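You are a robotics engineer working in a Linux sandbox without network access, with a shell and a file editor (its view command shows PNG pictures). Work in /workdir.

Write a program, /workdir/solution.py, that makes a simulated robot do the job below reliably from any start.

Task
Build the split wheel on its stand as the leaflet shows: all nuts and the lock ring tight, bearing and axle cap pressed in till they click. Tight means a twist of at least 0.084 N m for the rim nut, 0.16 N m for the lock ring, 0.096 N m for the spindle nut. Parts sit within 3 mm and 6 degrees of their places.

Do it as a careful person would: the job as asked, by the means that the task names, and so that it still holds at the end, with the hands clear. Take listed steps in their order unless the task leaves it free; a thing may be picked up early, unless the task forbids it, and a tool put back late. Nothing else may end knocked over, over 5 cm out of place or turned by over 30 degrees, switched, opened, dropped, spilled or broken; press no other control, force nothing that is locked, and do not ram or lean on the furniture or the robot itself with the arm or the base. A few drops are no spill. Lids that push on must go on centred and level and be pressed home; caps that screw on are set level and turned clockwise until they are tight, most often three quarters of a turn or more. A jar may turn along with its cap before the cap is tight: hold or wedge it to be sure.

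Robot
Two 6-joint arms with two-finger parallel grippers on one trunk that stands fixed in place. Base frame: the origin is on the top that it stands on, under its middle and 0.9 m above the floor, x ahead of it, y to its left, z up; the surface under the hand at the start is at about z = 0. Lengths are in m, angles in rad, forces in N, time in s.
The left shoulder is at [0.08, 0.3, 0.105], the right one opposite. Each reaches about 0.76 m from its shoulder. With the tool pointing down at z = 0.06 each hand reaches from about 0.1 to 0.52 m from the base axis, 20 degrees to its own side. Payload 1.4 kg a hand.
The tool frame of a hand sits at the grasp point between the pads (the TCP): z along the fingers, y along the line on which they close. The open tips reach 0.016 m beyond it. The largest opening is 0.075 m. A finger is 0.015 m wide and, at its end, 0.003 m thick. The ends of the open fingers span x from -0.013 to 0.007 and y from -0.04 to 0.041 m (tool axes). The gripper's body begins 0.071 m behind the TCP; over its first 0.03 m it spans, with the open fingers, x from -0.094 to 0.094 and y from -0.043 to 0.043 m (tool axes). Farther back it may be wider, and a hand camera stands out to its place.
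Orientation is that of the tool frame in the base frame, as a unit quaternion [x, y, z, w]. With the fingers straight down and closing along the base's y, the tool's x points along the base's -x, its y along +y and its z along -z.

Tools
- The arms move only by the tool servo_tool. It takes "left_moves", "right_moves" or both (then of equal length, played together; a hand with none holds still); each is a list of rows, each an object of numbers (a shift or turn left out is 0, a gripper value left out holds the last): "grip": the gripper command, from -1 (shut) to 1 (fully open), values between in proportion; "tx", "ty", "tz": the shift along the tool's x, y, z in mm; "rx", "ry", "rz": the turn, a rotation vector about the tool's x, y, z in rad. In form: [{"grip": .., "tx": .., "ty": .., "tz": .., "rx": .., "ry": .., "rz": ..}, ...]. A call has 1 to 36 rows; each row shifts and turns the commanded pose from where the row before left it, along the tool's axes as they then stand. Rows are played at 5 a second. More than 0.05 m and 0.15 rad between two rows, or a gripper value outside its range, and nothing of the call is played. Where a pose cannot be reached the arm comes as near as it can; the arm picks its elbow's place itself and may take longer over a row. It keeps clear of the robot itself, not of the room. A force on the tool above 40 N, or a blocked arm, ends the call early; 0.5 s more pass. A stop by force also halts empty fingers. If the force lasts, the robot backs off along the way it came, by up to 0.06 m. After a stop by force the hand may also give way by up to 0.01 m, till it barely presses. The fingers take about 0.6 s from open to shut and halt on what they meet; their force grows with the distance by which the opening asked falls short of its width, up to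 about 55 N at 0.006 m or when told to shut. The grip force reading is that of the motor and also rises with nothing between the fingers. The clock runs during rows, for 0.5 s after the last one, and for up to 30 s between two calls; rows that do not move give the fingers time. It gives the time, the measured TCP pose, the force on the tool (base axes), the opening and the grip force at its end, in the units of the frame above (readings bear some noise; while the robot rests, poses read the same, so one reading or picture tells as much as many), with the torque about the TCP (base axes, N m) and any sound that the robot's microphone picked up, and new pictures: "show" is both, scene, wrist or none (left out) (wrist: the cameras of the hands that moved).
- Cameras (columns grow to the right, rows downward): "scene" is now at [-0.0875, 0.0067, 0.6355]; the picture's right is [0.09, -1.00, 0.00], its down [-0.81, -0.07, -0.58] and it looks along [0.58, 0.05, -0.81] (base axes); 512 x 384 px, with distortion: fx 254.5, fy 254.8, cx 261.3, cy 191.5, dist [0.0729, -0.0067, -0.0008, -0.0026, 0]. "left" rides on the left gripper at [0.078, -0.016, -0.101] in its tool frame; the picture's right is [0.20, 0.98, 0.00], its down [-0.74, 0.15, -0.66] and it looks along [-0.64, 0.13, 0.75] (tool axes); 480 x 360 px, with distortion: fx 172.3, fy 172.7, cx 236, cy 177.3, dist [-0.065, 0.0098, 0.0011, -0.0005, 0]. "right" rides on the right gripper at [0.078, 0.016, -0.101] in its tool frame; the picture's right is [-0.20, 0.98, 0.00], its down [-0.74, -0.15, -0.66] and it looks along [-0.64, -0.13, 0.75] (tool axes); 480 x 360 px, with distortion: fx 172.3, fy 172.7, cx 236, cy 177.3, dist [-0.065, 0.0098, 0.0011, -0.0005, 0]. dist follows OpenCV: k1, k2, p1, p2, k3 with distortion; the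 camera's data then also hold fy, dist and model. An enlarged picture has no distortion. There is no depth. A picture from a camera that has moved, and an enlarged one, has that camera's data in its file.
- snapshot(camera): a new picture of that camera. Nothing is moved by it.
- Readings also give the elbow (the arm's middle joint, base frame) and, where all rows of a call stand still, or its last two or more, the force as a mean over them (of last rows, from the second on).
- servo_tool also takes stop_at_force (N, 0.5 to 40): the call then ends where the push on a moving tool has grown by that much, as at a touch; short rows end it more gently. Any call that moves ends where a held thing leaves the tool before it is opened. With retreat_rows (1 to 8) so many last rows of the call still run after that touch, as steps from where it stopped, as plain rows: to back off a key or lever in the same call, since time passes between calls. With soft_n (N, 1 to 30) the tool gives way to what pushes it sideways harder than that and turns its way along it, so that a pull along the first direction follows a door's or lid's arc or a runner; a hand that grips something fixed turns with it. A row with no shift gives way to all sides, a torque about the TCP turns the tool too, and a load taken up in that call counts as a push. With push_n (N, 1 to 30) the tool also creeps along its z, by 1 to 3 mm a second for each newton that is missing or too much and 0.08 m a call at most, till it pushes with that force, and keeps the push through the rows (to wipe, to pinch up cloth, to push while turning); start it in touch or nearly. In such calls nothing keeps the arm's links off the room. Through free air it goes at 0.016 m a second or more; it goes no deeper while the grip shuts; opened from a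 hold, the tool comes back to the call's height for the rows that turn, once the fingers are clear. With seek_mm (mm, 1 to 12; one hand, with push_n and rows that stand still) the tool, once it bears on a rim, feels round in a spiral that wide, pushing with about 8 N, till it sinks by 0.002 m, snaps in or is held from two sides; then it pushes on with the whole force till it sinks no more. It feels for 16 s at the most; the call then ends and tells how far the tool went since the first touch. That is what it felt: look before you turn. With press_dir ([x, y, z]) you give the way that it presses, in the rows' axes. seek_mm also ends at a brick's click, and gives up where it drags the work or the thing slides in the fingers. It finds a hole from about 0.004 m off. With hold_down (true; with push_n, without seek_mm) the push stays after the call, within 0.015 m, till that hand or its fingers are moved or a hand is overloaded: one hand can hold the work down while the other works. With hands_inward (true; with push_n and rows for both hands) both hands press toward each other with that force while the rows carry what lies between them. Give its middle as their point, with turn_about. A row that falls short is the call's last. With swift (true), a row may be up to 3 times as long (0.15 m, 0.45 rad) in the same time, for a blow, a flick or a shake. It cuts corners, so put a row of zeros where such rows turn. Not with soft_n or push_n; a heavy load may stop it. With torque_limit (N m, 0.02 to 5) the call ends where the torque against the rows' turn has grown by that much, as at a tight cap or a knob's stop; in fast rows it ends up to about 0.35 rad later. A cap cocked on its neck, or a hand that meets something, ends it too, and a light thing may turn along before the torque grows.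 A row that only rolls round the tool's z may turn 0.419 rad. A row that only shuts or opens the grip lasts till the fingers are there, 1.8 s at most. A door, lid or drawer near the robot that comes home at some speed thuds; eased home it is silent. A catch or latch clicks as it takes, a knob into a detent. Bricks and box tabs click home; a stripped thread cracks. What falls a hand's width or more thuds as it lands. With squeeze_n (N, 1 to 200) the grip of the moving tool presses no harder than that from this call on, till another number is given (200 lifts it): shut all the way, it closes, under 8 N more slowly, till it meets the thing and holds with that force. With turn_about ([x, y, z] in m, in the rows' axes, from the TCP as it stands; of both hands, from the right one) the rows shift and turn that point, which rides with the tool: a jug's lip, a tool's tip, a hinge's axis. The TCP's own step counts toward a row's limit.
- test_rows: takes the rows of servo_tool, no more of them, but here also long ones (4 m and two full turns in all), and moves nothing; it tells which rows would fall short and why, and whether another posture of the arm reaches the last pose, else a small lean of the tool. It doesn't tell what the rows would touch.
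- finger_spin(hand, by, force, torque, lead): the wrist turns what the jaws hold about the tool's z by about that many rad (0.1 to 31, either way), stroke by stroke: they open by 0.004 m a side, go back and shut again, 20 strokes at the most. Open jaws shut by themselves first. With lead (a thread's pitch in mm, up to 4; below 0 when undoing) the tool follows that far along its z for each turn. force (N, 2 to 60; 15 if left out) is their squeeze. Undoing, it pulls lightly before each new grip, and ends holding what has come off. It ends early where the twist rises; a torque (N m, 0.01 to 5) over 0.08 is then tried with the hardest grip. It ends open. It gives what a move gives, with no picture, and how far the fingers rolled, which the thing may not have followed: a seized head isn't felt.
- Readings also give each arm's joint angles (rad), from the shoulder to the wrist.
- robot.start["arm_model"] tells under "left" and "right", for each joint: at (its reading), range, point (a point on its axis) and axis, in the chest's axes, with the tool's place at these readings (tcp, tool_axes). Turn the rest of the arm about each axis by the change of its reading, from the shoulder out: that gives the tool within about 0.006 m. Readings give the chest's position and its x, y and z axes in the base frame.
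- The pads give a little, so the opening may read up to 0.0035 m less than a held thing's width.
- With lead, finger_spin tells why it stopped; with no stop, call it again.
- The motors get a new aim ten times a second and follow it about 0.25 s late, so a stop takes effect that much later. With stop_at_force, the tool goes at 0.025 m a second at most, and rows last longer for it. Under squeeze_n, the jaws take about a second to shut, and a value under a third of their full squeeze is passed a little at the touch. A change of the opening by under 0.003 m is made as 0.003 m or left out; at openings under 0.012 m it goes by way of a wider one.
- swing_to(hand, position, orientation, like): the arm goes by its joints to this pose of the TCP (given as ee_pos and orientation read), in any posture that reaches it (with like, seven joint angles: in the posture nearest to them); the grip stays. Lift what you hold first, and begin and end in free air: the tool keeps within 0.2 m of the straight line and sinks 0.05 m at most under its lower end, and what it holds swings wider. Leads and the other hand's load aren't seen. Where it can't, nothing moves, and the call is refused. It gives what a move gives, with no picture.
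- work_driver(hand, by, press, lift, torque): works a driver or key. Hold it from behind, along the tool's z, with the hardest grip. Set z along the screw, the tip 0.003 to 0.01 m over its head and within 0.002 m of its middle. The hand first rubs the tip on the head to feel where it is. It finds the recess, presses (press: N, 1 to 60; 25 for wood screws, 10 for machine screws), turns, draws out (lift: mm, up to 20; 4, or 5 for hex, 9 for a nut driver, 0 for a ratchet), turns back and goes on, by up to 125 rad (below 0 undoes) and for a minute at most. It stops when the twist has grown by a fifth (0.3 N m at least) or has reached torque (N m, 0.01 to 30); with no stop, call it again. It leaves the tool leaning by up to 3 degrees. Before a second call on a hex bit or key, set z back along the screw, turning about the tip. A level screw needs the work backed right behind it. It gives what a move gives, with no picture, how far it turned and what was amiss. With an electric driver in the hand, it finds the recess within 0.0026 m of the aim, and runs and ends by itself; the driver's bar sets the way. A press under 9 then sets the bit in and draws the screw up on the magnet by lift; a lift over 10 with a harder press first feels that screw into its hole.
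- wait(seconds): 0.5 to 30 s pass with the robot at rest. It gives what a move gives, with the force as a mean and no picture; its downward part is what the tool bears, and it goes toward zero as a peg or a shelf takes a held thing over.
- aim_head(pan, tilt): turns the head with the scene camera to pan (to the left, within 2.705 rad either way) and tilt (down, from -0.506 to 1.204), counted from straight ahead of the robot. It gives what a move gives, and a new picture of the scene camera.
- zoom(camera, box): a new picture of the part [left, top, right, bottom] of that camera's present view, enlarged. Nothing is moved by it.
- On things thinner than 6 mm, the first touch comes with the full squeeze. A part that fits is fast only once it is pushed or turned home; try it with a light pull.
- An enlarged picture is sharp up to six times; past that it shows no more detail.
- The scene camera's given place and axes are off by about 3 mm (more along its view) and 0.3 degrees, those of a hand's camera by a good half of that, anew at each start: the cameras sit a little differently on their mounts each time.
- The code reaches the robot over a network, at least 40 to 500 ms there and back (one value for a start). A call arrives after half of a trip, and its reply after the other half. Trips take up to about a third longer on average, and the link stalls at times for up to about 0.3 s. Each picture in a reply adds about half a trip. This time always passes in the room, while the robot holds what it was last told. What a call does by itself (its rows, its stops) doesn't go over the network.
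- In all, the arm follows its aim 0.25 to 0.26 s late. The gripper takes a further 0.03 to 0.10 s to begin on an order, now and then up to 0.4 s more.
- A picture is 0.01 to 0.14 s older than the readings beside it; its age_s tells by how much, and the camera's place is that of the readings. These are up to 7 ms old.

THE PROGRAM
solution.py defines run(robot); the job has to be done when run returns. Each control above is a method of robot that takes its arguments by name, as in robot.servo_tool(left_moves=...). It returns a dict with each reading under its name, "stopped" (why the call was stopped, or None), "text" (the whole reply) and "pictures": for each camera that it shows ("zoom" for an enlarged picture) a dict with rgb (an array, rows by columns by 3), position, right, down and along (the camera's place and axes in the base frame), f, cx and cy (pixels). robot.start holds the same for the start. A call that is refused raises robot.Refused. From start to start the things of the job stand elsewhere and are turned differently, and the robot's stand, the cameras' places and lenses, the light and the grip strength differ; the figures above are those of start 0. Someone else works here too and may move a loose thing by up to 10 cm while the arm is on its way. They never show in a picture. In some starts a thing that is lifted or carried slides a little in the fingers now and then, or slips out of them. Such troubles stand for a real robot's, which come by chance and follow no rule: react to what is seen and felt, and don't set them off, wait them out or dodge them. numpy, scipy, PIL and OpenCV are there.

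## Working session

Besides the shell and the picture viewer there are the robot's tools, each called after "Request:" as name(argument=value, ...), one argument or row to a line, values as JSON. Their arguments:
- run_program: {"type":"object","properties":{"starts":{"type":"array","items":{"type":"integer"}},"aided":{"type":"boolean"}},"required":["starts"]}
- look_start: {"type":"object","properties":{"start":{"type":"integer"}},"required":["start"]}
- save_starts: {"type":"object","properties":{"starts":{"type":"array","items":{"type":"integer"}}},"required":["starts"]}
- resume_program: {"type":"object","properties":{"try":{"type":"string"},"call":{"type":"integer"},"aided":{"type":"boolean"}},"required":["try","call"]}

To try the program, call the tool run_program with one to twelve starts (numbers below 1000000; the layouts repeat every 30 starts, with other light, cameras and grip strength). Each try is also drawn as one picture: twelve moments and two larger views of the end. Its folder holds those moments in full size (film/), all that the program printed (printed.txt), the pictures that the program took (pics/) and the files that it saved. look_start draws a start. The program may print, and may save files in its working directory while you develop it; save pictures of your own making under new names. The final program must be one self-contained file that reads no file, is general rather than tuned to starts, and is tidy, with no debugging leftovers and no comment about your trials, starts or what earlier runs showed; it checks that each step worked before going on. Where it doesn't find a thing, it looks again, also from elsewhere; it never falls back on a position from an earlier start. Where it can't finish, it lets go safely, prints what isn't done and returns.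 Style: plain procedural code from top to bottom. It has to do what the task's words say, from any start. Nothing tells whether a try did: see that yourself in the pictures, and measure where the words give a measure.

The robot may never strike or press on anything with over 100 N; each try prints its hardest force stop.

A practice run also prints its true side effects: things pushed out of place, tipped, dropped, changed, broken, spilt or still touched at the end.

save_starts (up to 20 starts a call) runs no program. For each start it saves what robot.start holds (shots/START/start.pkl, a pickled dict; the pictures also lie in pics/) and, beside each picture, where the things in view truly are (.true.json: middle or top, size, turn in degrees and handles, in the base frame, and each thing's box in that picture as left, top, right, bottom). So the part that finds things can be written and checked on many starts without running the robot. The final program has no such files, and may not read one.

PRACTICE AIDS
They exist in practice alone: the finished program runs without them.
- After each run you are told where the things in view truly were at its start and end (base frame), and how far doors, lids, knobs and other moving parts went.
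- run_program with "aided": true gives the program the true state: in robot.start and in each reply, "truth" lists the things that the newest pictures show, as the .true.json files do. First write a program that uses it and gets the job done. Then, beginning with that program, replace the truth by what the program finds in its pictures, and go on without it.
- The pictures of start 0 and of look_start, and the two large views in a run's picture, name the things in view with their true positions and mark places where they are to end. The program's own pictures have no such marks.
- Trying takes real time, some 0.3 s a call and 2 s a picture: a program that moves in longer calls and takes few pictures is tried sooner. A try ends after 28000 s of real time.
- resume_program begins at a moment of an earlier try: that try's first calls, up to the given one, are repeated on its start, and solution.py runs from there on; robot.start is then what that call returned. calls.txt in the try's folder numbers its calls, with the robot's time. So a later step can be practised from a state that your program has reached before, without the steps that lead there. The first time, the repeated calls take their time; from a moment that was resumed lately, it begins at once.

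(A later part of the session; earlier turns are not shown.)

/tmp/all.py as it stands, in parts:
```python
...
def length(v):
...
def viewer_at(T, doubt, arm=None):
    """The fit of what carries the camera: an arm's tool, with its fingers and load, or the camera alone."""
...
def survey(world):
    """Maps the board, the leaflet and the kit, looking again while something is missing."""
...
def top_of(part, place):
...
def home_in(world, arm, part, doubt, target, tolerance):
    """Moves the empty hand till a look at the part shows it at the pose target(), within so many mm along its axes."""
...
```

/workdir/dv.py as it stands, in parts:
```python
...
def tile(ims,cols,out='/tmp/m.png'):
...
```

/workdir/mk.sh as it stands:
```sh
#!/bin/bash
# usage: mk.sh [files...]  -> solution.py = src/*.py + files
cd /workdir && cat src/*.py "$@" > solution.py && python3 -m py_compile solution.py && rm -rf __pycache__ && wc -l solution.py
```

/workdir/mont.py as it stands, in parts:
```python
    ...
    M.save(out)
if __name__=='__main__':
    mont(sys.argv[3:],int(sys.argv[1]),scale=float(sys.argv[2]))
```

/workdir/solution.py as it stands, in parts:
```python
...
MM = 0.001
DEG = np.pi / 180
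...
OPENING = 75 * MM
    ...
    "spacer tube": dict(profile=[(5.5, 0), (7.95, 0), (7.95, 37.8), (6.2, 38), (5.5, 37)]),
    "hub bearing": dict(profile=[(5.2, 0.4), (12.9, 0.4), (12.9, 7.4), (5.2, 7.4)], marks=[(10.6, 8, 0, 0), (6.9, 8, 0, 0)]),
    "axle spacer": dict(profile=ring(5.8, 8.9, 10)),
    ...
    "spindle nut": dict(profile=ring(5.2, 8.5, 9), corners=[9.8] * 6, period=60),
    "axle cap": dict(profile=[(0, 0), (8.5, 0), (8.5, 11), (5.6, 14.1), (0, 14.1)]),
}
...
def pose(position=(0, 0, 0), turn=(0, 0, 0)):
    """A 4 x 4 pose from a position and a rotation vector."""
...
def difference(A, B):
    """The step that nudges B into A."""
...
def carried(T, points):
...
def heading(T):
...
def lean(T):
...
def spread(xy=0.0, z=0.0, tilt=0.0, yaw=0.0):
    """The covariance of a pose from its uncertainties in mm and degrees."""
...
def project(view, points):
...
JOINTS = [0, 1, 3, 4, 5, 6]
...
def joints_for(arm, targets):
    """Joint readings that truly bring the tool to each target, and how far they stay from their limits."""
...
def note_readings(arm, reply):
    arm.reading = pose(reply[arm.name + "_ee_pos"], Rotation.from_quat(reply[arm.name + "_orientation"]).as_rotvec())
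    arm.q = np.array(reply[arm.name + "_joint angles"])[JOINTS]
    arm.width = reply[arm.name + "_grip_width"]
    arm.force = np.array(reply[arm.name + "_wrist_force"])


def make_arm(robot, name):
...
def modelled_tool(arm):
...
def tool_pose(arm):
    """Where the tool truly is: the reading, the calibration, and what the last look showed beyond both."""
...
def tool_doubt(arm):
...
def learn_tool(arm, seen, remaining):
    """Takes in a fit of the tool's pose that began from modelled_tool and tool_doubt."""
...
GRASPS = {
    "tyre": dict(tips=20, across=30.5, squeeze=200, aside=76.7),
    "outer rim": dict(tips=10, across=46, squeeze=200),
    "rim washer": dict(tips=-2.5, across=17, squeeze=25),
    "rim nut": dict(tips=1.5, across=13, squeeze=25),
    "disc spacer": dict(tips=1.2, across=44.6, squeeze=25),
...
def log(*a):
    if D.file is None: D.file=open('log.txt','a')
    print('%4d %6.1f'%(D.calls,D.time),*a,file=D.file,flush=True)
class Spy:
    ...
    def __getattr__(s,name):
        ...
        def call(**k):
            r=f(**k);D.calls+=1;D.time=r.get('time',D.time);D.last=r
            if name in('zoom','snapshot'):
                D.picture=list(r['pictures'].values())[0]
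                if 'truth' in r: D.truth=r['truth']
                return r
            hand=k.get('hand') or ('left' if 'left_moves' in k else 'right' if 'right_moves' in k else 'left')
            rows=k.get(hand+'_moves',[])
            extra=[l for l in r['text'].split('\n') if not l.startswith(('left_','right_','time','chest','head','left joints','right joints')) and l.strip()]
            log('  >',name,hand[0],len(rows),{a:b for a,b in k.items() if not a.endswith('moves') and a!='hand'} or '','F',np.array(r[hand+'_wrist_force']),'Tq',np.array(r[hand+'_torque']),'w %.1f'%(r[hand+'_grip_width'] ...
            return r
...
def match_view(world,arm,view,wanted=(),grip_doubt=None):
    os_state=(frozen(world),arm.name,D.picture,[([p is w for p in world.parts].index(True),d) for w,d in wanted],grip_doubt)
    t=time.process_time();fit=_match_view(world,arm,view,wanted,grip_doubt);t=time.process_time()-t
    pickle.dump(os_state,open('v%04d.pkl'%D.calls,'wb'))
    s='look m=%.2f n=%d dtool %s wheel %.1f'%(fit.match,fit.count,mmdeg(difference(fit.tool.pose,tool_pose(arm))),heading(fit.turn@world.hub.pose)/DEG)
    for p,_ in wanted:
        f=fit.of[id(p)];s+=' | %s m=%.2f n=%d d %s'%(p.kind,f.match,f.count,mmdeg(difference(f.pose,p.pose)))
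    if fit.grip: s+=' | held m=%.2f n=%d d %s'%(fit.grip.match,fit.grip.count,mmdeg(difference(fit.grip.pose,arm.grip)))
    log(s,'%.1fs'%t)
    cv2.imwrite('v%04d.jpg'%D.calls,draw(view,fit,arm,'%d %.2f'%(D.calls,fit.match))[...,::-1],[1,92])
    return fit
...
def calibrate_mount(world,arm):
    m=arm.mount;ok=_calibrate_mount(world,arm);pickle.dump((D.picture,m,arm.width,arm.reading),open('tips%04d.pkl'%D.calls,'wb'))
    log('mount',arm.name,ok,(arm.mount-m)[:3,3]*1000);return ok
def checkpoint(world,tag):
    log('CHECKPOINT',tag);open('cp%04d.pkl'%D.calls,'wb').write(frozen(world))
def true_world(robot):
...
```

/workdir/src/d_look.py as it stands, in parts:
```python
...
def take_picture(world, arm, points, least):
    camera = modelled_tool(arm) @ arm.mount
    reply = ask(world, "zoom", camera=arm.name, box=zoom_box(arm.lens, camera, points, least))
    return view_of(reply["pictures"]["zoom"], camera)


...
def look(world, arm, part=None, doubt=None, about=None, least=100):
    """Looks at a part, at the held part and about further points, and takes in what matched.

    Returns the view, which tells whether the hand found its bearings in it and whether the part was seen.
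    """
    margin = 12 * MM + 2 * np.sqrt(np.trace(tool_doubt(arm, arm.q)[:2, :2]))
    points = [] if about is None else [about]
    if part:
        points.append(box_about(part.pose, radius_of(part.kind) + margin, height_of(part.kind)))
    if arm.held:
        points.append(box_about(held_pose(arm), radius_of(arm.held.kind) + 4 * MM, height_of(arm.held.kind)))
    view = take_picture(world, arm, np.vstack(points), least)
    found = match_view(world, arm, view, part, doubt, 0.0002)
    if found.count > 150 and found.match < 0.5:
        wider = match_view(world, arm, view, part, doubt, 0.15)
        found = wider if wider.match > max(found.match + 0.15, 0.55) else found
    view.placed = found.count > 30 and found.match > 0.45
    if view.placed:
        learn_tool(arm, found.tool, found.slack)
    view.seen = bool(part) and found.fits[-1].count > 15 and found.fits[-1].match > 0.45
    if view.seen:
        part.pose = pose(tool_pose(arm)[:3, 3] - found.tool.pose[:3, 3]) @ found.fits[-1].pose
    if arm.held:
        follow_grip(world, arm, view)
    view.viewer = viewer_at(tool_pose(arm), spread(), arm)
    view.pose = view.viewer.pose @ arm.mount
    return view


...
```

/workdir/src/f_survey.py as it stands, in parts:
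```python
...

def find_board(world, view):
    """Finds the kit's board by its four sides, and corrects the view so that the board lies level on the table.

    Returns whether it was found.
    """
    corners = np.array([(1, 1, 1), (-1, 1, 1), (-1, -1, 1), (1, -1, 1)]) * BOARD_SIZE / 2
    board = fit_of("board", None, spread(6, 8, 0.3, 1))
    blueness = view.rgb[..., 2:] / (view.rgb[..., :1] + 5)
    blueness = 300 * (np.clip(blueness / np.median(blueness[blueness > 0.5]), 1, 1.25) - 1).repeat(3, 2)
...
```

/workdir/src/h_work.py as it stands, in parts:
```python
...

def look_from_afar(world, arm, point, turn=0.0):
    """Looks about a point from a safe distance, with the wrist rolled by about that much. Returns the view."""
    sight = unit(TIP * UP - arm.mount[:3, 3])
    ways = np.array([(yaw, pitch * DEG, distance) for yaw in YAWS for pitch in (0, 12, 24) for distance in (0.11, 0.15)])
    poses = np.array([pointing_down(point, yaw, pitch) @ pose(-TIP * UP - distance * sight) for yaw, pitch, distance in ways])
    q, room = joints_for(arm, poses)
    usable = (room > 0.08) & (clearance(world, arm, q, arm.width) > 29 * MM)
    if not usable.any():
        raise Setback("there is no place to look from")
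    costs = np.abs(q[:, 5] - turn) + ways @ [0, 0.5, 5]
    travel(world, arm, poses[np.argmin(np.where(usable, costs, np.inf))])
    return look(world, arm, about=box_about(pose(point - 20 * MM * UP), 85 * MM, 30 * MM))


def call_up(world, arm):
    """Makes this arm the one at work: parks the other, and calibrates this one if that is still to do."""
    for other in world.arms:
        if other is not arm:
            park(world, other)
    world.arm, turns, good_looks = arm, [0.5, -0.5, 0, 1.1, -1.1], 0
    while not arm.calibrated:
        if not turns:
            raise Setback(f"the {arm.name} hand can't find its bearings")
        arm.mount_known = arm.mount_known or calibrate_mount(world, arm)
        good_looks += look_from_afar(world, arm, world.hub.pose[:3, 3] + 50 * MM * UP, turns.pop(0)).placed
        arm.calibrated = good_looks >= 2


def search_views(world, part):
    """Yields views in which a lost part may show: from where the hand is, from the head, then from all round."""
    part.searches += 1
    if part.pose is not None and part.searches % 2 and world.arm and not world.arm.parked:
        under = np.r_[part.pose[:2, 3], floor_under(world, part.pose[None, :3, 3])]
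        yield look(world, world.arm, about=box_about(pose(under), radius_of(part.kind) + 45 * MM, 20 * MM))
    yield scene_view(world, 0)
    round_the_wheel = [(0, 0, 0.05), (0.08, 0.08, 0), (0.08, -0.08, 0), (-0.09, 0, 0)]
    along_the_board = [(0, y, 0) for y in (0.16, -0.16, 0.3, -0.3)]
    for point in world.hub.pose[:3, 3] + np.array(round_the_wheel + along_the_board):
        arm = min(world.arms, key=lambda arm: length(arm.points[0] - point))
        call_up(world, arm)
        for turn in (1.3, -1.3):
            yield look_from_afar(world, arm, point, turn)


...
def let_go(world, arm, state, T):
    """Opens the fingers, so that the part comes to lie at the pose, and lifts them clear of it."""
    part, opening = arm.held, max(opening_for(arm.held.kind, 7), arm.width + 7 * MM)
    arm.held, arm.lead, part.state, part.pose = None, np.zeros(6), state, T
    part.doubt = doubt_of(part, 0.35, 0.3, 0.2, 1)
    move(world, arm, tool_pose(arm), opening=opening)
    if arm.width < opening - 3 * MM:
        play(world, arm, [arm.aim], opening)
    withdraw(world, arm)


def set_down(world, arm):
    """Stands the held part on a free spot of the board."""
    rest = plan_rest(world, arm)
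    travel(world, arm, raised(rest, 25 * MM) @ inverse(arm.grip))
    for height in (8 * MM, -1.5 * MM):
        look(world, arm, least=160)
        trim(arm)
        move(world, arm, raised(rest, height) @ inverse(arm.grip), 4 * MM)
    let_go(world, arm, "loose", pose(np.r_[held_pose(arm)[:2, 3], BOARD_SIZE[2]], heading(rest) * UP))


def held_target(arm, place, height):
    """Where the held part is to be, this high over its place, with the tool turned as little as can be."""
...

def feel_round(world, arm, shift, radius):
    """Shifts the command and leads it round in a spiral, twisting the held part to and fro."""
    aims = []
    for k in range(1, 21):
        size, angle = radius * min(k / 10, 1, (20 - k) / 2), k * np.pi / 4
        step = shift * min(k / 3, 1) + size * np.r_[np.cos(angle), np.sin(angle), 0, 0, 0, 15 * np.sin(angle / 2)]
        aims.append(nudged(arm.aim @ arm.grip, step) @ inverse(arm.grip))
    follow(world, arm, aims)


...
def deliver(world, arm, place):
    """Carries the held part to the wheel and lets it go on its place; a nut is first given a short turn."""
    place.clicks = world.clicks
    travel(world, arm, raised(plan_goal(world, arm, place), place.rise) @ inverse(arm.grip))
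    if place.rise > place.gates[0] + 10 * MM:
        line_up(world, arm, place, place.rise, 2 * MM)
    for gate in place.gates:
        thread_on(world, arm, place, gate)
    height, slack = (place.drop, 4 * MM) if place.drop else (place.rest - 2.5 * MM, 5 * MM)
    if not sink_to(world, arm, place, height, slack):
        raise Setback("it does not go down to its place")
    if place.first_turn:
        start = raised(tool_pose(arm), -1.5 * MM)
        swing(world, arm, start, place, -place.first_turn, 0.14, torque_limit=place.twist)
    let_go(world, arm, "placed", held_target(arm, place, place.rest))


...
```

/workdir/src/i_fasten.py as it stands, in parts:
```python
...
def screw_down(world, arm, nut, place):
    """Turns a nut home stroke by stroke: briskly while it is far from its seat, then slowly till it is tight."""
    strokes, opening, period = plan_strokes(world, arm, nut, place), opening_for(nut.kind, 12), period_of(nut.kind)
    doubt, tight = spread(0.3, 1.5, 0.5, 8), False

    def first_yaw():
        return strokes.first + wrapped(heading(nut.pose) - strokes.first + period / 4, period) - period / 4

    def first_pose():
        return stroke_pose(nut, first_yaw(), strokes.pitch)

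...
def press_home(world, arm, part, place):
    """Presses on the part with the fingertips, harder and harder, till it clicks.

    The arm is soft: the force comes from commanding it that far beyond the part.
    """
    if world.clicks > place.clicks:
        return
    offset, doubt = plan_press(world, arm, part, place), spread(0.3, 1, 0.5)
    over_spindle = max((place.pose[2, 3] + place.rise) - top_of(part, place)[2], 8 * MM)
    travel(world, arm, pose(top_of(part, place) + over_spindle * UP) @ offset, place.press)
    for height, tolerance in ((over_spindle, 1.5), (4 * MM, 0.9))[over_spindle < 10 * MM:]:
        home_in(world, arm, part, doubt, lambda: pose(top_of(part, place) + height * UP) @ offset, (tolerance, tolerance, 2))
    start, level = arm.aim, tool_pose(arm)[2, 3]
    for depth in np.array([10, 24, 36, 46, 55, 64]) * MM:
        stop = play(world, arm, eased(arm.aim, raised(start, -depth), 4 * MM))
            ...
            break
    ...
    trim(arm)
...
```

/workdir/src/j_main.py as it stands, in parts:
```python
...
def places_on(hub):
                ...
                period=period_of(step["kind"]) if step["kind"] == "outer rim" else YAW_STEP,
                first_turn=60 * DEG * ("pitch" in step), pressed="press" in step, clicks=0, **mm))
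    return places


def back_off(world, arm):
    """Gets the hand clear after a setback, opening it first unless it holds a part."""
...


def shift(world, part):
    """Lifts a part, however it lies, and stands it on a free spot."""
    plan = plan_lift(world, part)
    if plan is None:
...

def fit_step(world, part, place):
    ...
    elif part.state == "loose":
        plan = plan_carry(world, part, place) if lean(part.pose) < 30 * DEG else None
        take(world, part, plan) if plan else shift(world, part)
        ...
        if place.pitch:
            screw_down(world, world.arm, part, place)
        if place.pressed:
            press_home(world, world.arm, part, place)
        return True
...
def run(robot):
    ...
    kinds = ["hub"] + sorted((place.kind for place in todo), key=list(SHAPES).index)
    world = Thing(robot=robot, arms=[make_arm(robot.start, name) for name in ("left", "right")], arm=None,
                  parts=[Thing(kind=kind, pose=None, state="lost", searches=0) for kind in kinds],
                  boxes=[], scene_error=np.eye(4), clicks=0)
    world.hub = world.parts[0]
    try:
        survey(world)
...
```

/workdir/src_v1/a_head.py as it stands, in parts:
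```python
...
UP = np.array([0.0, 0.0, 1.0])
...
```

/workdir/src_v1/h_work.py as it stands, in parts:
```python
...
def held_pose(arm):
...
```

View /tmp/m.png

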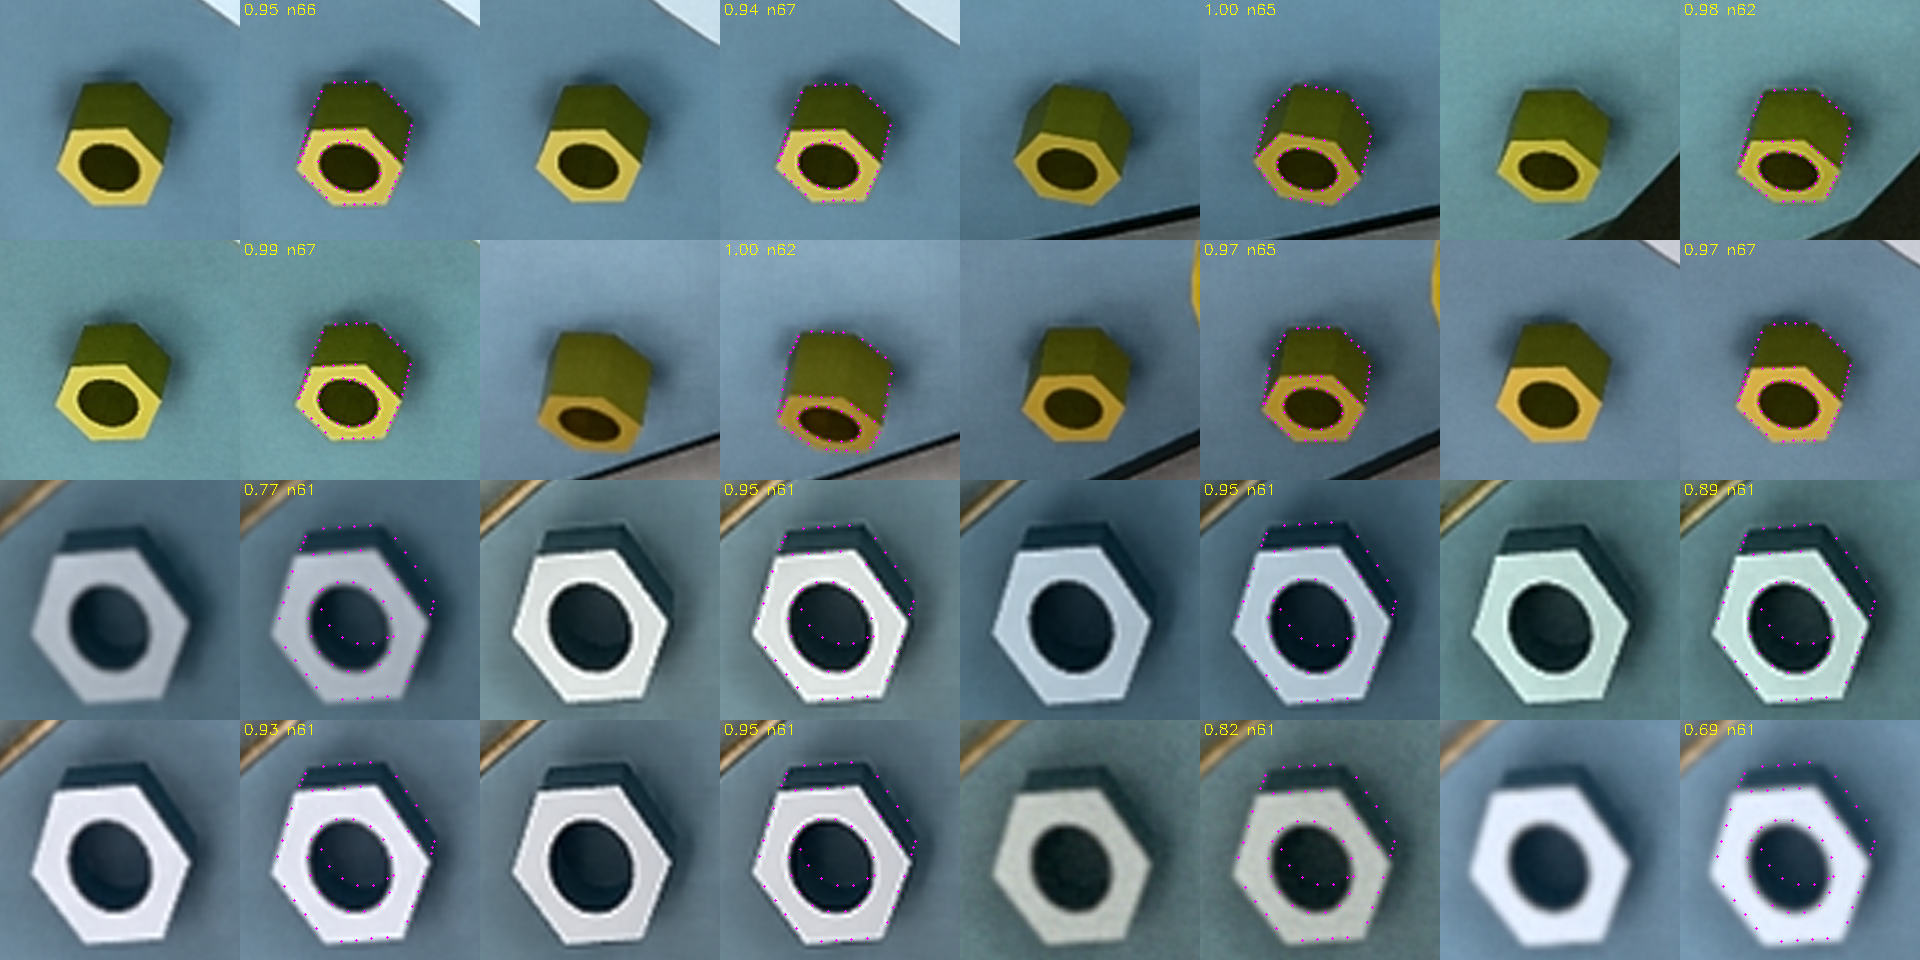

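```bash
cd /workdir && python3 - <<'E'
s=open('src/j_main.py').read()
s=s.replace('''pressed="press" in step, clicks=0, **mm))''','''pressed="press" in step, clicks=0, tries=0, **mm))''')
s=s.replace('''for name in ("left", "right")], arm=None,
''','''for name in ("left", "right")],
''')
s=s.replace('''    world.hub = world.parts[0]
''','''    world.hub, world.arm = world.parts[0], world.arms[0]
''')
open('src/j_main.py','w').write(s)
s=open('src/h_work.py').read()
s=s.replace("part.searches % 2 and world.arm and not","part.searches % 2 and not")
open('src/h_work.py','w').write(s)
s=open('src/d_look.py').read()
s=s.replace("found.fits[-1].count > 15 and found.fits[-1].match > 0.45","found.fits[-1].count > 15 and found.fits[-1].match > 0.52")
open('src/d_look.py','w').write(s)
E
cat > devtail.py <<'E'


# ================================================================ dev only
import pickle, time, traceback, builtins
np.set_printoptions(precision=2, suppress=True, linewidth=250, formatter={'float':lambda v:'%.2f'%v if abs(v)<0.995 else '%.1f'%v})
STARTS={254.5:0,219.5:1,217.9:2,213.0:3,194.9:4,206.7:5,206.9:6,235.1:7,207.9:8,193.5:9,185.2:10,240.7:11,200.6:12,196.0:13,199.0:14,206.4:15,207.2:16,198.5:17,216.7:18,244.1:19}
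D=Thing(calls=0,time=0.0,file=None,truth=None,depth=0,pictures=[],world=None)
def mmdeg(x): return np.r_[x[:3]*1000,np.degrees(x[3:])]
def log(*a):
    if D.file is None: D.file=open('log.txt','a')
    builtins.print('%4d %6.1f'%(D.calls,D.time)+' '*D.depth,*a,file=D.file,flush=True)
def print(*a):
    log('PRINT',*a)
    if not a[0].startswith('Fitted'): builtins.print('%d'%D.calls,*a)
class Spy:
    def __init__(s,robot): s._r=robot; s.start=robot.start; s.Refused=robot.Refused
    def __getattr__(s,name):
        f=getattr(s._r,name)
        def call(**k):
            try: r=f(**k)
            except s.Refused as e: log('REFUSED',name,e);raise
            D.calls+=1;D.time=r.get('time',D.time)
            if name in('zoom','snapshot'):
                D.picture=list(r['pictures'].values())[0];D.pictures=D.pictures[-9:]+[D.picture];D.truth=r.get('truth');return r
            hand='right' if 'right_moves' in k else 'left';rows=k.get(hand+'_moves',[])
            extra=[l for l in r['text'].split('\n') if not l.startswith(('left_','right_','time','chest','head','left joints','right joints')) and l.strip()]
            log('>',hand[0] if rows else name,len(rows),{a:b for a,b in k.items() if not a.endswith('moves')} or '','F',np.array(r[hand+'_wrist_force']),'Tq',np.array(r[hand+'_torque']),'w %.1f'%(r[hand+'_grip_width']*1000),'gf',r[hand+'_gripper_force'],'z %.1f'%(1000*r[hand+'_ee_pos'][2]),'q5,7',np.array(r[hand+'_joint angles'])[[4,6]],r['stopped'] or '',' | '.join(extra)[:300])
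            return r
        return call
def frozen(world):
    r=world.robot;world.robot=None;lens=[a.lens for a in world.arms]
    for a in world.arms: a.lens=None
    b=pickle.dumps(world);world.robot=r
    for a,l in zip(world.arms,lens): a.lens=l
    return b
def short(x):
    if isinstance(x,Thing): return getattr(x,'kind',None) or getattr(x,'name',None) or ('plan %s cost %.1f'%(x.arm.name,x.cost)+' pitch %.0f'%(lean(x.grasp@pose(turn=(0,np.pi,0)))/DEG)+' feels'*bool(x.feels) if hasattr(x,'grasp') else 'strokes %s'%np.degrees([x.pitch,x.first,x.last]) if hasattr(x,'first') else '')
    if isinstance(x,np.ndarray): return '%s yaw %.0f'%(x[:3,3]*1000,heading(x)/DEG) if x.shape==(4,4) else str(mmdeg(x)) if x.shape==(6,) else str(x*1000) if x.shape==(3,) else ''
    if isinstance(x,float): return '%.4g'%x
    return '' if callable(x) or isinstance(x,list) else str(x)
def traced(name,after=None,enter=True):
    f=globals()[name]
    def g(*a,**k):
        text=' '.join(filter(None,map(short,a)))+(' %s'%k if k else '');t=time.process_time()
        if enter: log(name.upper(),text)
        D.depth+=1
        try: r=f(*a,**k)
        finally: D.depth-=1
        t=time.process_time()-t
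        if after or not enter: log('='+name,'' if enter else text,'->',short(r),after(*a) if after else '','%.1fs'%t if t>1 and not enter else '')
        return r
    globals()[name]=g
def truth_of(kind,near=None):
    T=D.truth
    if not T: return ''
    things=T['things'] if isinstance(T,dict) and 'things' in T else T
    found=[t for t in things if kind in t['name']]
    if near is not None: found=sorted(found,key=lambda t:length(np.array(t['centre'])-near[:3,3]))[:1]
    return 'TRUTH '+' '.join('%s t%s y%s'%(np.array(t['centre'])*1000,t.get('tilt'),t.get('yaw')) for t in found)
def lagging(world,arm,target,*a): return 'miss %s lag %s'%(mmdeg(difference(target,tool_pose(arm))),mmdeg(difference(arm.aim,arm.reading))[:3])
def held_off(world,arm,place,*a): return 'off %s %s'%(mmdeg(difference(held_pose(arm),held_target(arm,place,0))),truth_of(place.kind,held_pose(arm)))
def part_off(world,arm,part,place): return 'off %s %s'%(mmdeg(difference(part.pose,place.pose)),truth_of(part.kind,part.pose))
for n in('move','travel'): traced(n,lagging,False)
for n in('line_up','sink_to'): traced(n,held_off)
for n in('screw_down','press_home'): traced(n,part_off)
for n in('take','let_go','set_down','deliver','feel_round','tighten','back_off','shift','locate','call_up','park','look_from_afar','home_in','withdraw'): traced(n)
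for n in('plan_carry','plan_lift','plan_goal','plan_rest','plan_strokes','plan_press','calibrate_mount','find_board'): traced(n,None,False)
traced('swing',lambda w,arm,*a:'yaw %.1f lag %s'%(heading(tool_pose(arm))/DEG,mmdeg(difference(arm.aim,arm.reading))),False)
_match_view,_follow_grip,_look,_find_part,_scene_view=match_view,follow_grip,look,find_part,scene_view
def match_view(world,arm,view,part,doubt,slack):
    f=_match_view(world,arm,view,part,doubt,slack);D.fits=list(f.fits)
    D.note+=' m=%.2f n=%d dtool %s'%(f.match,f.count,mmdeg(difference(f.tool.pose,tool_pose(arm))))
    if part: g=f.fits[-1];D.note+=' | %s m=%.2f n=%d d %s %s'%(g.kind,g.match,g.count,mmdeg(difference(g.pose,part.pose)),truth_of(g.kind,g.pose))
    D.drawn=[(project(view,carried(g.pose,g.points)),(255,0,255)) for g in f.fits];return f
def follow_grip(world,arm,view):
    before=held_pose(arm);g=_follow_grip(world,arm,view)
    D.note+=' | held m=%.2f n=%d d %s%s'%(g.match,g.count,mmdeg(difference(g.pose,before)),' MOVED'*g.moved)
    D.drawn.append((project(view,carried(g.pose,g.points)),(0,255,0)));return g
def save_picture(view,name,text):
    im=view.rgb.clip(0,255).astype(np.uint8)
    for uv,c in D.drawn:
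        uv=np.rint(uv).astype(int).clip(0,np.array(im.shape[1::-1])-1);im[uv[:,1],uv[:,0]]=c
    cv2.putText(im,text,(3,14),0,0.45,(255,255,0),1);cv2.imwrite(name,im[...,::-1],[1,90])
def look(world,arm,part=None,doubt=None,about=None,least=100):
    state=frozen(world);D.note='';view=_look(world,arm,part,doubt,about,least)
    pickle.dump((state,arm.name,D.picture,[k for k,p in enumerate(world.parts) if p is part],doubt),open('v%04d.pkl'%D.calls,'wb'))
    log('look'+D.note,'' if view.placed else 'UNPLACED','UNSEEN' if part and not view.seen else '');save_picture(view,'v%04d.jpg'%D.calls,str(D.calls));return view
def scene_view(world,pan):
    view=_scene_view(world,pan);pickle.dump((frozen(world),D.pictures),open('s%04d.pkl'%D.calls,'wb'));D.drawn=[];save_picture(view,'s%04d.jpg'%D.calls,'');return view
def find_part(world,view,part,nests=()):
    t=time.process_time();ok=_find_part(world,view,part,nests)
    log('find',part.kind,ok and '%s lean %.0f %s'%(short(part.pose),lean(part.pose)/DEG,truth_of(part.kind,part.pose)),'%.1fs'%(time.process_time()-t));return ok
_persist=persist
def persist(world,step,part,place):
    log('CHECKPOINT',part.kind);open('cp%04d.pkl'%D.calls,'wb').write(frozen(world));D.world=world
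    _persist(world,step,part,place)
    log('RESULT',part.kind,mmdeg(difference(part.pose,place.pose)),truth_of(part.kind,part.pose))
_run=run
def run(robot):
    D.start=STARTS.get(round(robot.start['pictures']['scene']['f'],1),-1)
    if 'prepare' in globals(): prepare(D.start)
    try: _run(Spy(robot))
    except Exception:
        log('CRASH',traceback.format_exc());builtins.print(traceback.format_exc()[-400:])
    builtins.print('end',D.calls,D.time)
E
cat > mock.py <<'E'
"""offline smoke test: ideal arm, logged survey, no hand vision. usage: mock.py START [code]"""
import sys,os,pickle,time
import numpy as np
src=open('/workdir/solution.py').read()
G={'__name__':'sol'};exec(compile(src,'/workdir/solution.py','exec'),G);globals().update({k:v for k,v in G.items() if not k.startswith('__') and k!='print'})
S=int(sys.argv[1]);os.makedirs('/tmp/mock%d'%S,exist_ok=True);os.chdir('/tmp/mock%d'%S);open('log.txt','w').close()
start=pickle.load(open('/workdir/shots/%d/start.pkl'%S,'rb'))
lens,tiles,_=pickle.load(open('/workdir/runs/010_start%d/survey.pkl'%(S%12),'rb'))
M=Thing(near=None,turned=0.0,world=None)
class Robot:
    Refused=RuntimeError
    def __init__(s):
        s.start=start;s.arms={n:make_arm(start,n) for n in('left','right')};s.t=0;s.state=dict(start)
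    def reply(s,text='',stopped=None,**k): return dict(s.state,time=s.t,stopped=stopped,text=text,**k)
    def servo_tool(s,**k):
        text='';stopped=None
        for n,a in s.arms.items():
            rows=k.get(n+'_moves')
            if not rows: continue
            assert 1<=len(rows)<=36
            twist=0
            for r in rows:
                t=np.array([r.get(x,0) for x in('tx','ty','tz')])*MM;w=np.array([r.get(x,0) for x in('rx','ry','rz')]);m=3 if k.get('swift') else 1
                assert np.linalg.norm(t)<=0.05*m and np.linalg.norm(w)<=0.15*m,(t,w)
                a.aim=a.aim@pose(t,w)
                if 'grip' in r: a.width=(r['grip']+1)/2*OPENING
                if a.width==0 and M.near and M.near.state=='placed' and 'nut' in M.near.kind+'nut'*('lock' in M.near.kind):
                    M.near.mock=getattr(M.near,'mock',0)+w[2]
                    if M.near.mock>22: twist=(M.near.mock-22)*2
                    if 'torque_limit' in k and twist>k['torque_limit']: stopped='torque';break
            q,room=joints_for(a,a.aim)
            if room[0]<-0.005: G['log']('MOCK out of reach',room,a.aim[:3,3])
            s.t+=0.8+0.2*len(rows);q7=np.zeros(7);q7[JOINTS]=q[0]
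            w=a.width
            if w==0 and M.near: w=(GRASPS[M.near.kind]['across']-1.5)*MM
            if M.near and M.near.state=='placed' and M.near.kind in('hub bearing','axle cap') and a.aim[2,3]<M.near.pose[2,3]+5*MM: text='heard: snap'
            s.state.update({n+'_ee_pos':a.aim[:3,3].tolist(),n+'_orientation':Rotation.from_matrix(a.aim[:3,:3]).as_quat().tolist(),n+'_joint angles':q7.tolist(),n+'_grip_width':w,n+'_torque':[0,0,twist]})
        return s.reply(text,stopped)
    def aim_head(s,**k): s.tiles=iter(tiles*2);return s.reply(pictures=dict(scene=lens))
    def wait(s,**k): return s.reply()
    def zoom(s,**k): s.t+=.3;return dict(pictures={'zoom':next(s.tiles)},text='')
def look(world,arm,part=None,doubt=None,about=None,least=100):
    if part: M.near=part
    world.robot._r.t+=0.8;G['D'].calls+=1
    tool=viewer_at(modelled_tool(arm),tool_doubt(arm,arm.q),arm);tool.left=spread(.3,.5,.1,.1);learn_tool(arm,tool,0)
    return Thing(seen=bool(part),placed=True)
G['look']=look;G['calibrate_mount']=lambda w,a:True
if len(sys.argv)>2: exec(sys.argv[2],G)
t=time.time();r=Robot();G['run'](r);print('sim time',r.t,'cpu',time.time()-t)
E
./mk.sh devtail.py && export OMP_NUM_THREADS=1 OPENBLAS_NUM_THREADS=1 && timeout 560 python3 mock.py 1; grep -E "plan_|PRINT|CRASH|MOCK|CHECKP" /tmp/mock1/log.txt | cut -c1-170 | head -120
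```

```text
2018 solution.py
 "/workdir/solution.py", line 1960, in g
    try: r=f(*a,**k)
           ~^^^^^^^^
  File "/workdir/solution.py", line 1772, in press_home
    for height, tolerance in ((over_spindle, 1.5), (4 * MM, 0.9))[over_spindle < 10 * MM:]:
                             ~~~~~~~~~~~~~~~~~~~~~~~~~~~~~~~~~~~~^^^^^^^^^^^^^^^^^^^^^^^^^
TypeError: slice indices must be integers or None or have an __index__ method

end 447 946.5999999999965
sim time 946.5999999999965 cpu 110.09106230735779
  17   20.0 CHECKPOINT spindle nut
  17   20.0  =plan_lift spindle nut -> plan left cost 1.2 pitch 0  1.1s
  24   31.8   =plan_rest left -> [286.7 -46.9 9.3] yaw 75  
  31   47.4 CHECKPOINT tyre
  31   47.4 =plan_carry tyre tyre -> plan left cost 1.6 pitch 10  1.8s
  38   62.0  =plan_goal left tyre -> [314.3 94.1 27.4] yaw -30  
  50   82.6 PRINT Fitted: tyre.
  50   82.6 CHECKPOINT outer rim
  50   82.6 =plan_carry outer rim outer rim -> plan left cost 2.2 pitch 28  1.1s
  57   96.8  =plan_goal left outer rim -> [314.3 94.1 59.0] yaw -0  
  74  125.0 PRINT Fitted: outer rim.
  74  125.0 CHECKPOINT rim washer
  74  125.0 =plan_carry rim washer rim washer -> plan left cost 1.4 pitch 0  
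  81  138.2  =plan_goal left rim washer -> [349.8 129.4 68.0] yaw -75  
  90  155.4 PRINT Fitted: rim washer.
  90  155.4 CHECKPOINT rim washer
  90  155.4 =plan_carry rim washer rim washer -> plan left cost 1.4 pitch 0  
  97  169.4  =plan_goal left rim washer -> [278.9 58.8 68.0] yaw -75  
 106  186.6 PRINT Fitted: rim washer.
 106  186.6 CHECKPOINT rim washer
 106  186.6 =plan_carry rim washer rim washer -> plan left cost 1.6 pitch 0  
 113  200.6  =plan_goal left rim washer -> [279.0 129.6 68.0] yaw -0  
 122  216.0 PRINT Fitted: rim washer.
 122  216.0 CHECKPOINT rim washer
 122  216.0 =plan_carry rim washer rim washer -> plan left cost 1.7 pitch 0  
 129  229.2  =plan_goal left rim washer -> [349.6 58.7 68.0] yaw -135  
 139  251.6 PRINT Fitted: rim washer.
 139  251.6 CHECKPOINT rim nut
 139  251.6 =plan_carry rim nut rim nut -> plan left cost 2.6 pitch 10  1.0s
 146  262.0  =plan_goal left rim nut -> [349.8 129.4 70.0] yaw 60  
 156  280.6  =plan_strokes left rim nut rim nut -> strokes [16.0 60.0 -120.0]  
 185  360.0 PRINT Fitted: rim nut.
 185  360.0 CHECKPOINT rim nut
 185  360.0 =plan_carry rim nut rim nut -> plan left cost 4.2 pitch 35  
 192  371.2  =plan_goal left rim nut -> [278.9 58.8 70.0] yaw -15  
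 202  386.8  =plan_strokes left rim nut rim nut -> strokes [16.0 45.0 -135.0]  
 231  465.8 PRINT Fitted: rim nut.
 231  465.8 CHECKPOINT rim nut
 231  465.8 =plan_carry rim nut rim nut -> plan left cost 4.7 pitch 35  
 238  477.0  =plan_goal left rim nut -> [279.0 129.6 70.0] yaw -15  
 248  494.6  =plan_strokes left rim nut rim nut -> strokes [16.0 45.0 -135.0]  
 277  573.6 PRINT Fitted: rim nut.
 277  573.6 CHECKPOINT rim nut
 277  573.6 =plan_carry rim nut rim nut -> plan left cost 2.7 pitch 10  
 284  585.6  =plan_goal left rim nut -> [349.6 58.7 70.0] yaw 45  
 294  602.6  =plan_strokes left rim nut rim nut -> strokes [8.0 45.0 -135.0]  
 323  682.4 PRINT Fitted: rim nut.
 323  682.4 CHECKPOINT disc spacer
 323  682.4 =plan_carry disc spacer disc spacer -> plan left cost 2.2 pitch 10  1.2s
 331  699.4  =plan_goal left disc spacer -> [314.3 94.1 78.0] yaw 60  
 343  720.4 PRINT Fitted: disc spacer.
 343  720.4 CHECKPOINT brake rotor
 343  720.4 =plan_carry brake rotor brake rotor -> plan left cost 2.7 pitch 35  1.1s
 350  733.2  =plan_goal left brake rotor -> [314.3 94.1 86.0] yaw 30  
 363  755.8 PRINT Fitted: brake rotor.
 363  755.8 CHECKPOINT lock ring
 363  755.8 =plan_carry lock ring lock ring -> plan left cost 1.7 pitch 10  1.4s
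 370  767.8  =plan_goal left lock ring -> [314.3 94.1 95.0] yaw 75  
 383  790.4  =plan_strokes left lock ring lock ring -> strokes [0.00 45.0 -135.0]  
 413  870.6 PRINT Fitted: lock ring.
 413  870.6 CHECKPOINT spacer tube
 413  870.6 =plan_carry spacer tube spacer tube -> plan left cost 2.1 pitch 16  1.5s
 420  885.2  =plan_goal left spacer tube -> [314.3 94.1 58.5] yaw 30  
 429  903.6 PRINT Fitted: spacer tube.
 429  903.6 CHECKPOINT hub bearing
 429  903.6 =plan_carry hub bearing hub bearing -> plan left cost 2.6 pitch 0  
 436  915.8  =plan_goal left hub bearing -> [314.3 94.1 97.0] yaw 135  
 446  940.2  =plan_press left hub bearing hub bearing -> [1.5 -1.5 16.2] yaw -45  
 447  946.6 CRASH Traceback (most recent call last):
```

```bash
cd /workdir && python3 - <<'E'
s=open('src/i_fasten.py').read()
s=s.replace('''    for height, tolerance in ((over_spindle, 1.5), (4 * MM, 0.9))[over_spindle < 10 * MM:]:
        home_in(world, arm, part, doubt, lambda: pose(top_of(part, place) + height * UP) @ offset, (tolerance, tolerance, 2))
''','''    if over_spindle > 10 * MM:
        home_in(world, arm, part, doubt, lambda: pose(top_of(part, place) + over_spindle * UP) @ offset, (1.5, 1.5, 2))
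    home_in(world, arm, part, doubt, lambda: pose(top_of(part, place) + 4 * MM * UP) @ offset, (0.9, 0.9, 2))
''')
open('src/i_fasten.py','w').write(s)
E
./mk.sh devtail.py && export OMP_NUM_THREADS=1 OPENBLAS_NUM_THREADS=1 && timeout 560 python3 mock.py 1; grep -E "plan_|PRINT|CRASH|MOCK|CHECKP" /tmp/mock1/log.txt | cut -c1-170 | tail -28; head -60 /tmp/mock1/log.txt | cut -c1-200; ls pics start0/pics runs/002_start0/pics | head -40
```

```text
2019 solution.py
560 Trouble with the axle cap: it did not click.
572 Trouble with the axle cap: it did not click.
584 Trouble with the axle cap: it did not click.
596 Trouble with the axle cap: it did not click.
608 Trouble with the axle cap: it did not click.
620 Trouble with the axle cap: it did not click.
632 Trouble with the axle cap: it did not click.
644 Trouble with the axle cap: it did not click.
656 Trouble with the axle cap: it did not click.
668 Trouble with the axle cap: it did not click.
680 Trouble with the axle cap: it did not click.
692 Trouble with the axle cap: it did not click.
704 Trouble with the axle cap: it did not click.
716 Trouble with the axle cap: it did not click.
728 Trouble with the axle cap: it did not click.
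740 Trouble with the axle cap: it did not click.
752 Trouble with the axle cap: it did not click.
764 Trouble with the axle cap: it did not click.
776 Trouble with the axle cap: it did not click.
788 Trouble with the axle cap: it did not click.
800 Trouble with the axle cap: it did not click.
812 Trouble with the axle cap: it did not click.
814 Stopped, since the axle cap could not be fitted. Not done: axle cap.
end 815 1545.399999999994
sim time 1545.399999999994 cpu 149.9856255054474
 656 1307.2 PRINT Trouble with the axle cap: it did not click.
 659 1310.8  =plan_press left axle cap axle cap -> [2.9 -2.9 17.0] yaw -45  
 668 1324.8 PRINT Trouble with the axle cap: it did not click.
 671 1328.4  =plan_press left axle cap axle cap -> [2.9 -2.9 17.0] yaw -45  
 680 1342.4 PRINT Trouble with the axle cap: it did not click.
 683 1346.0  =plan_press left axle cap axle cap -> [2.9 -2.9 17.0] yaw -45  
 692 1360.0 PRINT Trouble with the axle cap: it did not click.
 695 1363.6  =plan_press left axle cap axle cap -> [2.9 -2.9 17.0] yaw -45  
 704 1377.6 PRINT Trouble with the axle cap: it did not click.
 707 1381.2  =plan_press left axle cap axle cap -> [2.9 -2.9 17.0] yaw -45  
 716 1395.2 PRINT Trouble with the axle cap: it did not click.
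 719 1398.8  =plan_press left axle cap axle cap -> [2.9 -2.9 17.0] yaw -45  
 728 1412.8 PRINT Trouble with the axle cap: it did not click.
 731 1416.4  =plan_press left axle cap axle cap -> [2.9 -2.9 17.0] yaw -45  
 740 1430.4 PRINT Trouble with the axle cap: it did not click.
 743 1434.0  =plan_press left axle cap axle cap -> [2.9 -2.9 17.0] yaw -45  
 752 1448.0 PRINT Trouble with the axle cap: it did not click.
 755 1451.6  =plan_press left axle cap axle cap -> [2.9 -2.9 17.0] yaw -45  
 764 1465.6 PRINT Trouble with the axle cap: it did not click.
 767 1469.2  =plan_press left axle cap axle cap -> [2.9 -2.9 17.0] yaw -45  
 776 1483.2 PRINT Trouble with the axle cap: it did not click.
 779 1486.8  =plan_press left axle cap axle cap -> [2.9 -2.9 17.0] yaw -45  
 788 1500.8 PRINT Trouble with the axle cap: it did not click.
 791 1504.4  =plan_press left axle cap axle cap -> [2.9 -2.9 17.0] yaw -45  
 800 1518.4 PRINT Trouble with the axle cap: it did not click.
 803 1522.0  =plan_press left axle cap axle cap -> [2.9 -2.9 17.0] yaw -45  
 812 1536.0 PRINT Trouble with the axle cap: it did not click.
 814 1539.6 PRINT Stopped, since the axle cap could not be fitted. Not done: axle cap.
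   0    0.0 PARK left
   1    3.6   > l 14  F [-0.50 0.40 0.40] Tq [0 0 0] w 75.0 gf 0.1 z 170.0 q5,7 [1.4 0.00]  
   1    3.6  =travel left [170.0 470.0 170.0] yaw 57 0.075 -> None miss [0.00 0.00 0.00 -0.00 -0.00 -0.00] lag [-0.00 -0.00 0.00] 
   1    3.6 PARK right
   2    7.8   > r 17  F [0.00 0.50 0.50] Tq [0 0 0] w 75.0 gf 0.0 z 170.0 q5,7 [1.4 0.00]  
   2    7.8  =travel right [170.0 -470.0 170.0] yaw -57 0.075 -> None miss [0.00 -0.00 0.00 0.00 -0.00 -0.00] lag [0.00 0.00 -0.00] 
   3    7.8 > aim_head 0 {'pan': 0, 'tilt': 1.0} F [-0.50 0.40 0.40] Tq [0 0 0] w 75.0 gf 0.1 z 170.0 q5,7 [1.4 0.00]  
  13    7.8 =find_board  -> True  5.7s
  13    7.8 find hub [314.3 94.1 9.0] yaw -0 lean 0  0.9s
  13    7.8 find tyre [325.3 296.3 9.0] yaw -0 lean 0  0.6s
  13    7.8 find outer rim [351.5 -175.8 9.0] yaw -0 lean 0  0.3s
  13    7.8 find brake rotor [260.8 -276.3 19.0] yaw -0 lean 0  1.4s
  13    7.8 find disc spacer [244.1 -7.8 9.0] yaw -0 lean 0  0.5s
  13    7.8 find axle spacer [307.9 -67.7 9.0] yaw -0 lean 0  0.5s
  13    7.8 find spacer tube [239.6 -155.5 9.0] yaw -0 lean 0  0.7s
  13    7.8 find axle cap [403.1 188.0 9.0] yaw -0 lean 0  0.8s
  13    7.8 find rim nut [359.9 -59.9 9.0] yaw -2 lean 0  0.9s
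  13    7.8 find rim nut [402.0 -60.1 9.0] yaw -1 lean 0  0.9s
  13    7.8 find rim nut [402.2 -16.1 9.0] yaw -0 lean 0  0.8s
  13    7.8 find rim nut [360.0 -16.0 9.0] yaw -1 lean 0  0.8s
  13    7.8 find hub bearing [308.0 -19.8 9.0] yaw -0 lean 0  1.0s
  13    7.8 find lock ring [243.8 -77.5 9.0] yaw 6 lean 0  0.8s
  13    7.8 find spindle nut [219.4 116.6 9.0] yaw 1 lean 0  1.8s
  13    7.8 find wide washer [230.4 178.9 18.0] yaw -0 lean 0  1.4s
  13    7.8 find rim washer [353.8 424.5 18.0] yaw -0 lean 0  1.4s
  13    7.8 find rim washer [273.8 424.6 18.0] yaw -0 lean 0  1.5s
  13    7.8 find rim washer [313.8 424.6 18.0] yaw -0 lean 0  1.8s
  13    7.8 find rim washer [393.8 424.3 18.0] yaw -0 lean 0  1.6s
  13    7.8 CALL_UP left
  13    7.8  PARK right
  13    7.8  LOOK_FROM_AFAR left [314.3 94.1 59.0] 0.5
  14   16.2    > l 23  F [-0.50 0.40 0.40] Tq [0 0 0] w 75.0 gf 0.1 z 151.2 q5,7 [1.3 0.56]  
  14   16.2   =travel left [232.6 103.4 151.2] yaw -15 -> None miss [0.00 -0.00 0.00 0.00 0.00 0.00] lag [-0.00 -0.00 -0.00] 
  15   16.2  LOOK_FROM_AFAR left [314.3 94.1 59.0] -0.5
  16   20.0    > l 11  F [-0.50 0.40 0.40] Tq [0 0 0] w 75.0 gf 0.1 z 151.2 q5,7 [1.3 -0.42]  
  16   20.0   =travel left [263.1 158.5 151.2] yaw -60 -> None miss [0.00 -0.00 0.00 0.00 0.00 -0.00] lag [-0.00 -0.00 -0.00] 
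  17   20.0 CHECKPOINT spindle nut
  17   20.0 SHIFT spindle nut
  17   20.0  =plan_lift spindle nut -> plan left cost 1.2 pitch 0  
  17   20.0  TAKE spindle nut plan left cost 1.2 pitch 0
  17   20.0   CALL_UP left
  17   20.0    PARK right
  18   25.0    > l 17  F [-0.50 0.40 0.40] Tq [0 0 0] w 31.0 gf 0.1 z 48.5 q5,7 [1.0 -1.1]  
  18   25.0   =travel left [219.4 116.6 48.5] yaw -119 0.031 -> None miss [-0.00 -0.00 -0.00 0.00 0.00 -0.00] lag [-0.00 -0.00 -0.00] 
  20   27.8    > l 6  F [-0.50 0.40 0.40] Tq [0 0 0] w 31.0 gf 0.1 z 26.5 q5,7 [0.91 -1.1]  
  20   27.8   =move left [219.4 116.6 26.5] yaw -119 -> None miss [0.00 0.00 0.00 -0.00 -0.00 0.00] lag [-0.00 -0.00 -0.00] 
  20   27.8   HOME_IN left spindle nut (2, 2.5, 1.5)
  22   29.6   > l 1 {'squeeze_n': 200} F [-0.50 0.40 0.40] Tq [0 0 0] w 15.5 gf 0.1 z 26.5 q5,7 [0.91 -1.1]  
  23   31.8    > l 7  F [-0.50 0.40 0.40] Tq [0 0 0] w 15.5 gf 0.1 z 53.5 q5,7 [1.0 -1.1]  
  23   31.8   =move left [219.4 116.6 53.5] yaw -119 0.006 -> None miss [-0.00 -0.00 0.00 -0.00 -0.00 0.00] lag [-0.00 -0.00 -0.00] 
  24   31.8  SET_DOWN left
  24   31.8   =plan_rest left -> [286.7 -46.9 9.3] yaw 75  
  25   38.8    > l 27  F [-0.50 0.40 0.40] Tq [0 0 0] w 15.5 gf 0.1 z 51.8 q5,7 [1.3 0.19]  
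  25   38.8   =travel left [286.7 -46.9 51.8] yaw -45 -> None miss [0.00 -0.00 0.00 0.00 0.00 -0.00] lag [-0.00 -0.00 -0.00] 
  27   41.8    > l 7  F [-0.50 0.40 0.40] Tq [0 0 0] w 15.5 gf 0.1 z 34.8 q5,7 [1.3 0.19]  
  27   41.8   =move left [286.7 -46.9 34.8] yaw -45 0.004 -> None miss [0.00 -0.00 0.00 0.00 0.00 -0.00] lag [-0.00 -0.00 -0.00] 
  29   44.4    > l 5  F [-0.50 0.40 0.40] Tq [0 0 0] w 15.5 gf 0.1 z 25.3 q5,7 [1.2 0.19]  
  29   44.4   =move left [286.7 -46.9 25.3] yaw -45 0.004 -> None miss [0.00 -0.00 0.00 0.00 0.00 -0.00] lag [-0.00 -0.00 -0.00] 
  29   44.4   LET_GO left loose [286.7 -46.9 9.0] yaw 75
  30   45.4     > l 1  F [-0.50 0.40 0.40] Tq [0 0 0] w 24.0 gf 0.1 z 25.3 q5,7 [1.2 0.19]  
pics:

runs/002_start0/pics:
000_left.json
000_left.png
000_right.json
000_right.png
000_scene.json
000_scene.png
001_scene.json
001_scene.png
002_zoom.json
002_zoom.png
003_zoom.json
003_zoom.png
004_zoom.json
004_zoom.png
005_zoom.json
005_zoom.png
006_zoom.json
006_zoom.png

start0/pics:
000_left.json
000_left.png
000_right.json
000_right.png
000_scene.json
000_scene.png
```

```bash
cd /workdir && ls runs/002_start0/pics/*.png runs/003_start0/pics/*.png | head -40; python3 - <<'E'
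exec(open('/workdir/dv.py').read())
fs=sorted(glob.glob('runs/002_start0/pics/*zoom.png'))[:12]
tile([np.array(Image.open(f).convert('RGB')) for f in fs],4)
E
```

```text
runs/002_start0/pics/000_left.png
runs/002_start0/pics/000_right.png
runs/002_start0/pics/000_scene.png
runs/002_start0/pics/001_scene.png
runs/002_start0/pics/002_zoom.png
runs/002_start0/pics/003_zoom.png
runs/002_start0/pics/004_zoom.png
runs/002_start0/pics/005_zoom.png
runs/002_start0/pics/006_zoom.png
runs/003_start0/pics/000_left.png
runs/003_start0/pics/000_right.png
runs/003_start0/pics/000_scene.png
runs/003_start0/pics/002_scene.png
runs/003_start0/pics/003_zoom.png
runs/003_start0/pics/004_zoom.png
runs/003_start0/pics/005_zoom.png
runs/003_start0/pics/006_zoom.png
runs/003_start0/pics/007_zoom.png
runs/003_start0/pics/008_zoom.png
runs/003_start0/pics/009_zoom.png
runs/003_start0/pics/010_zoom.png
runs/003_start0/pics/011_zoom.png
```

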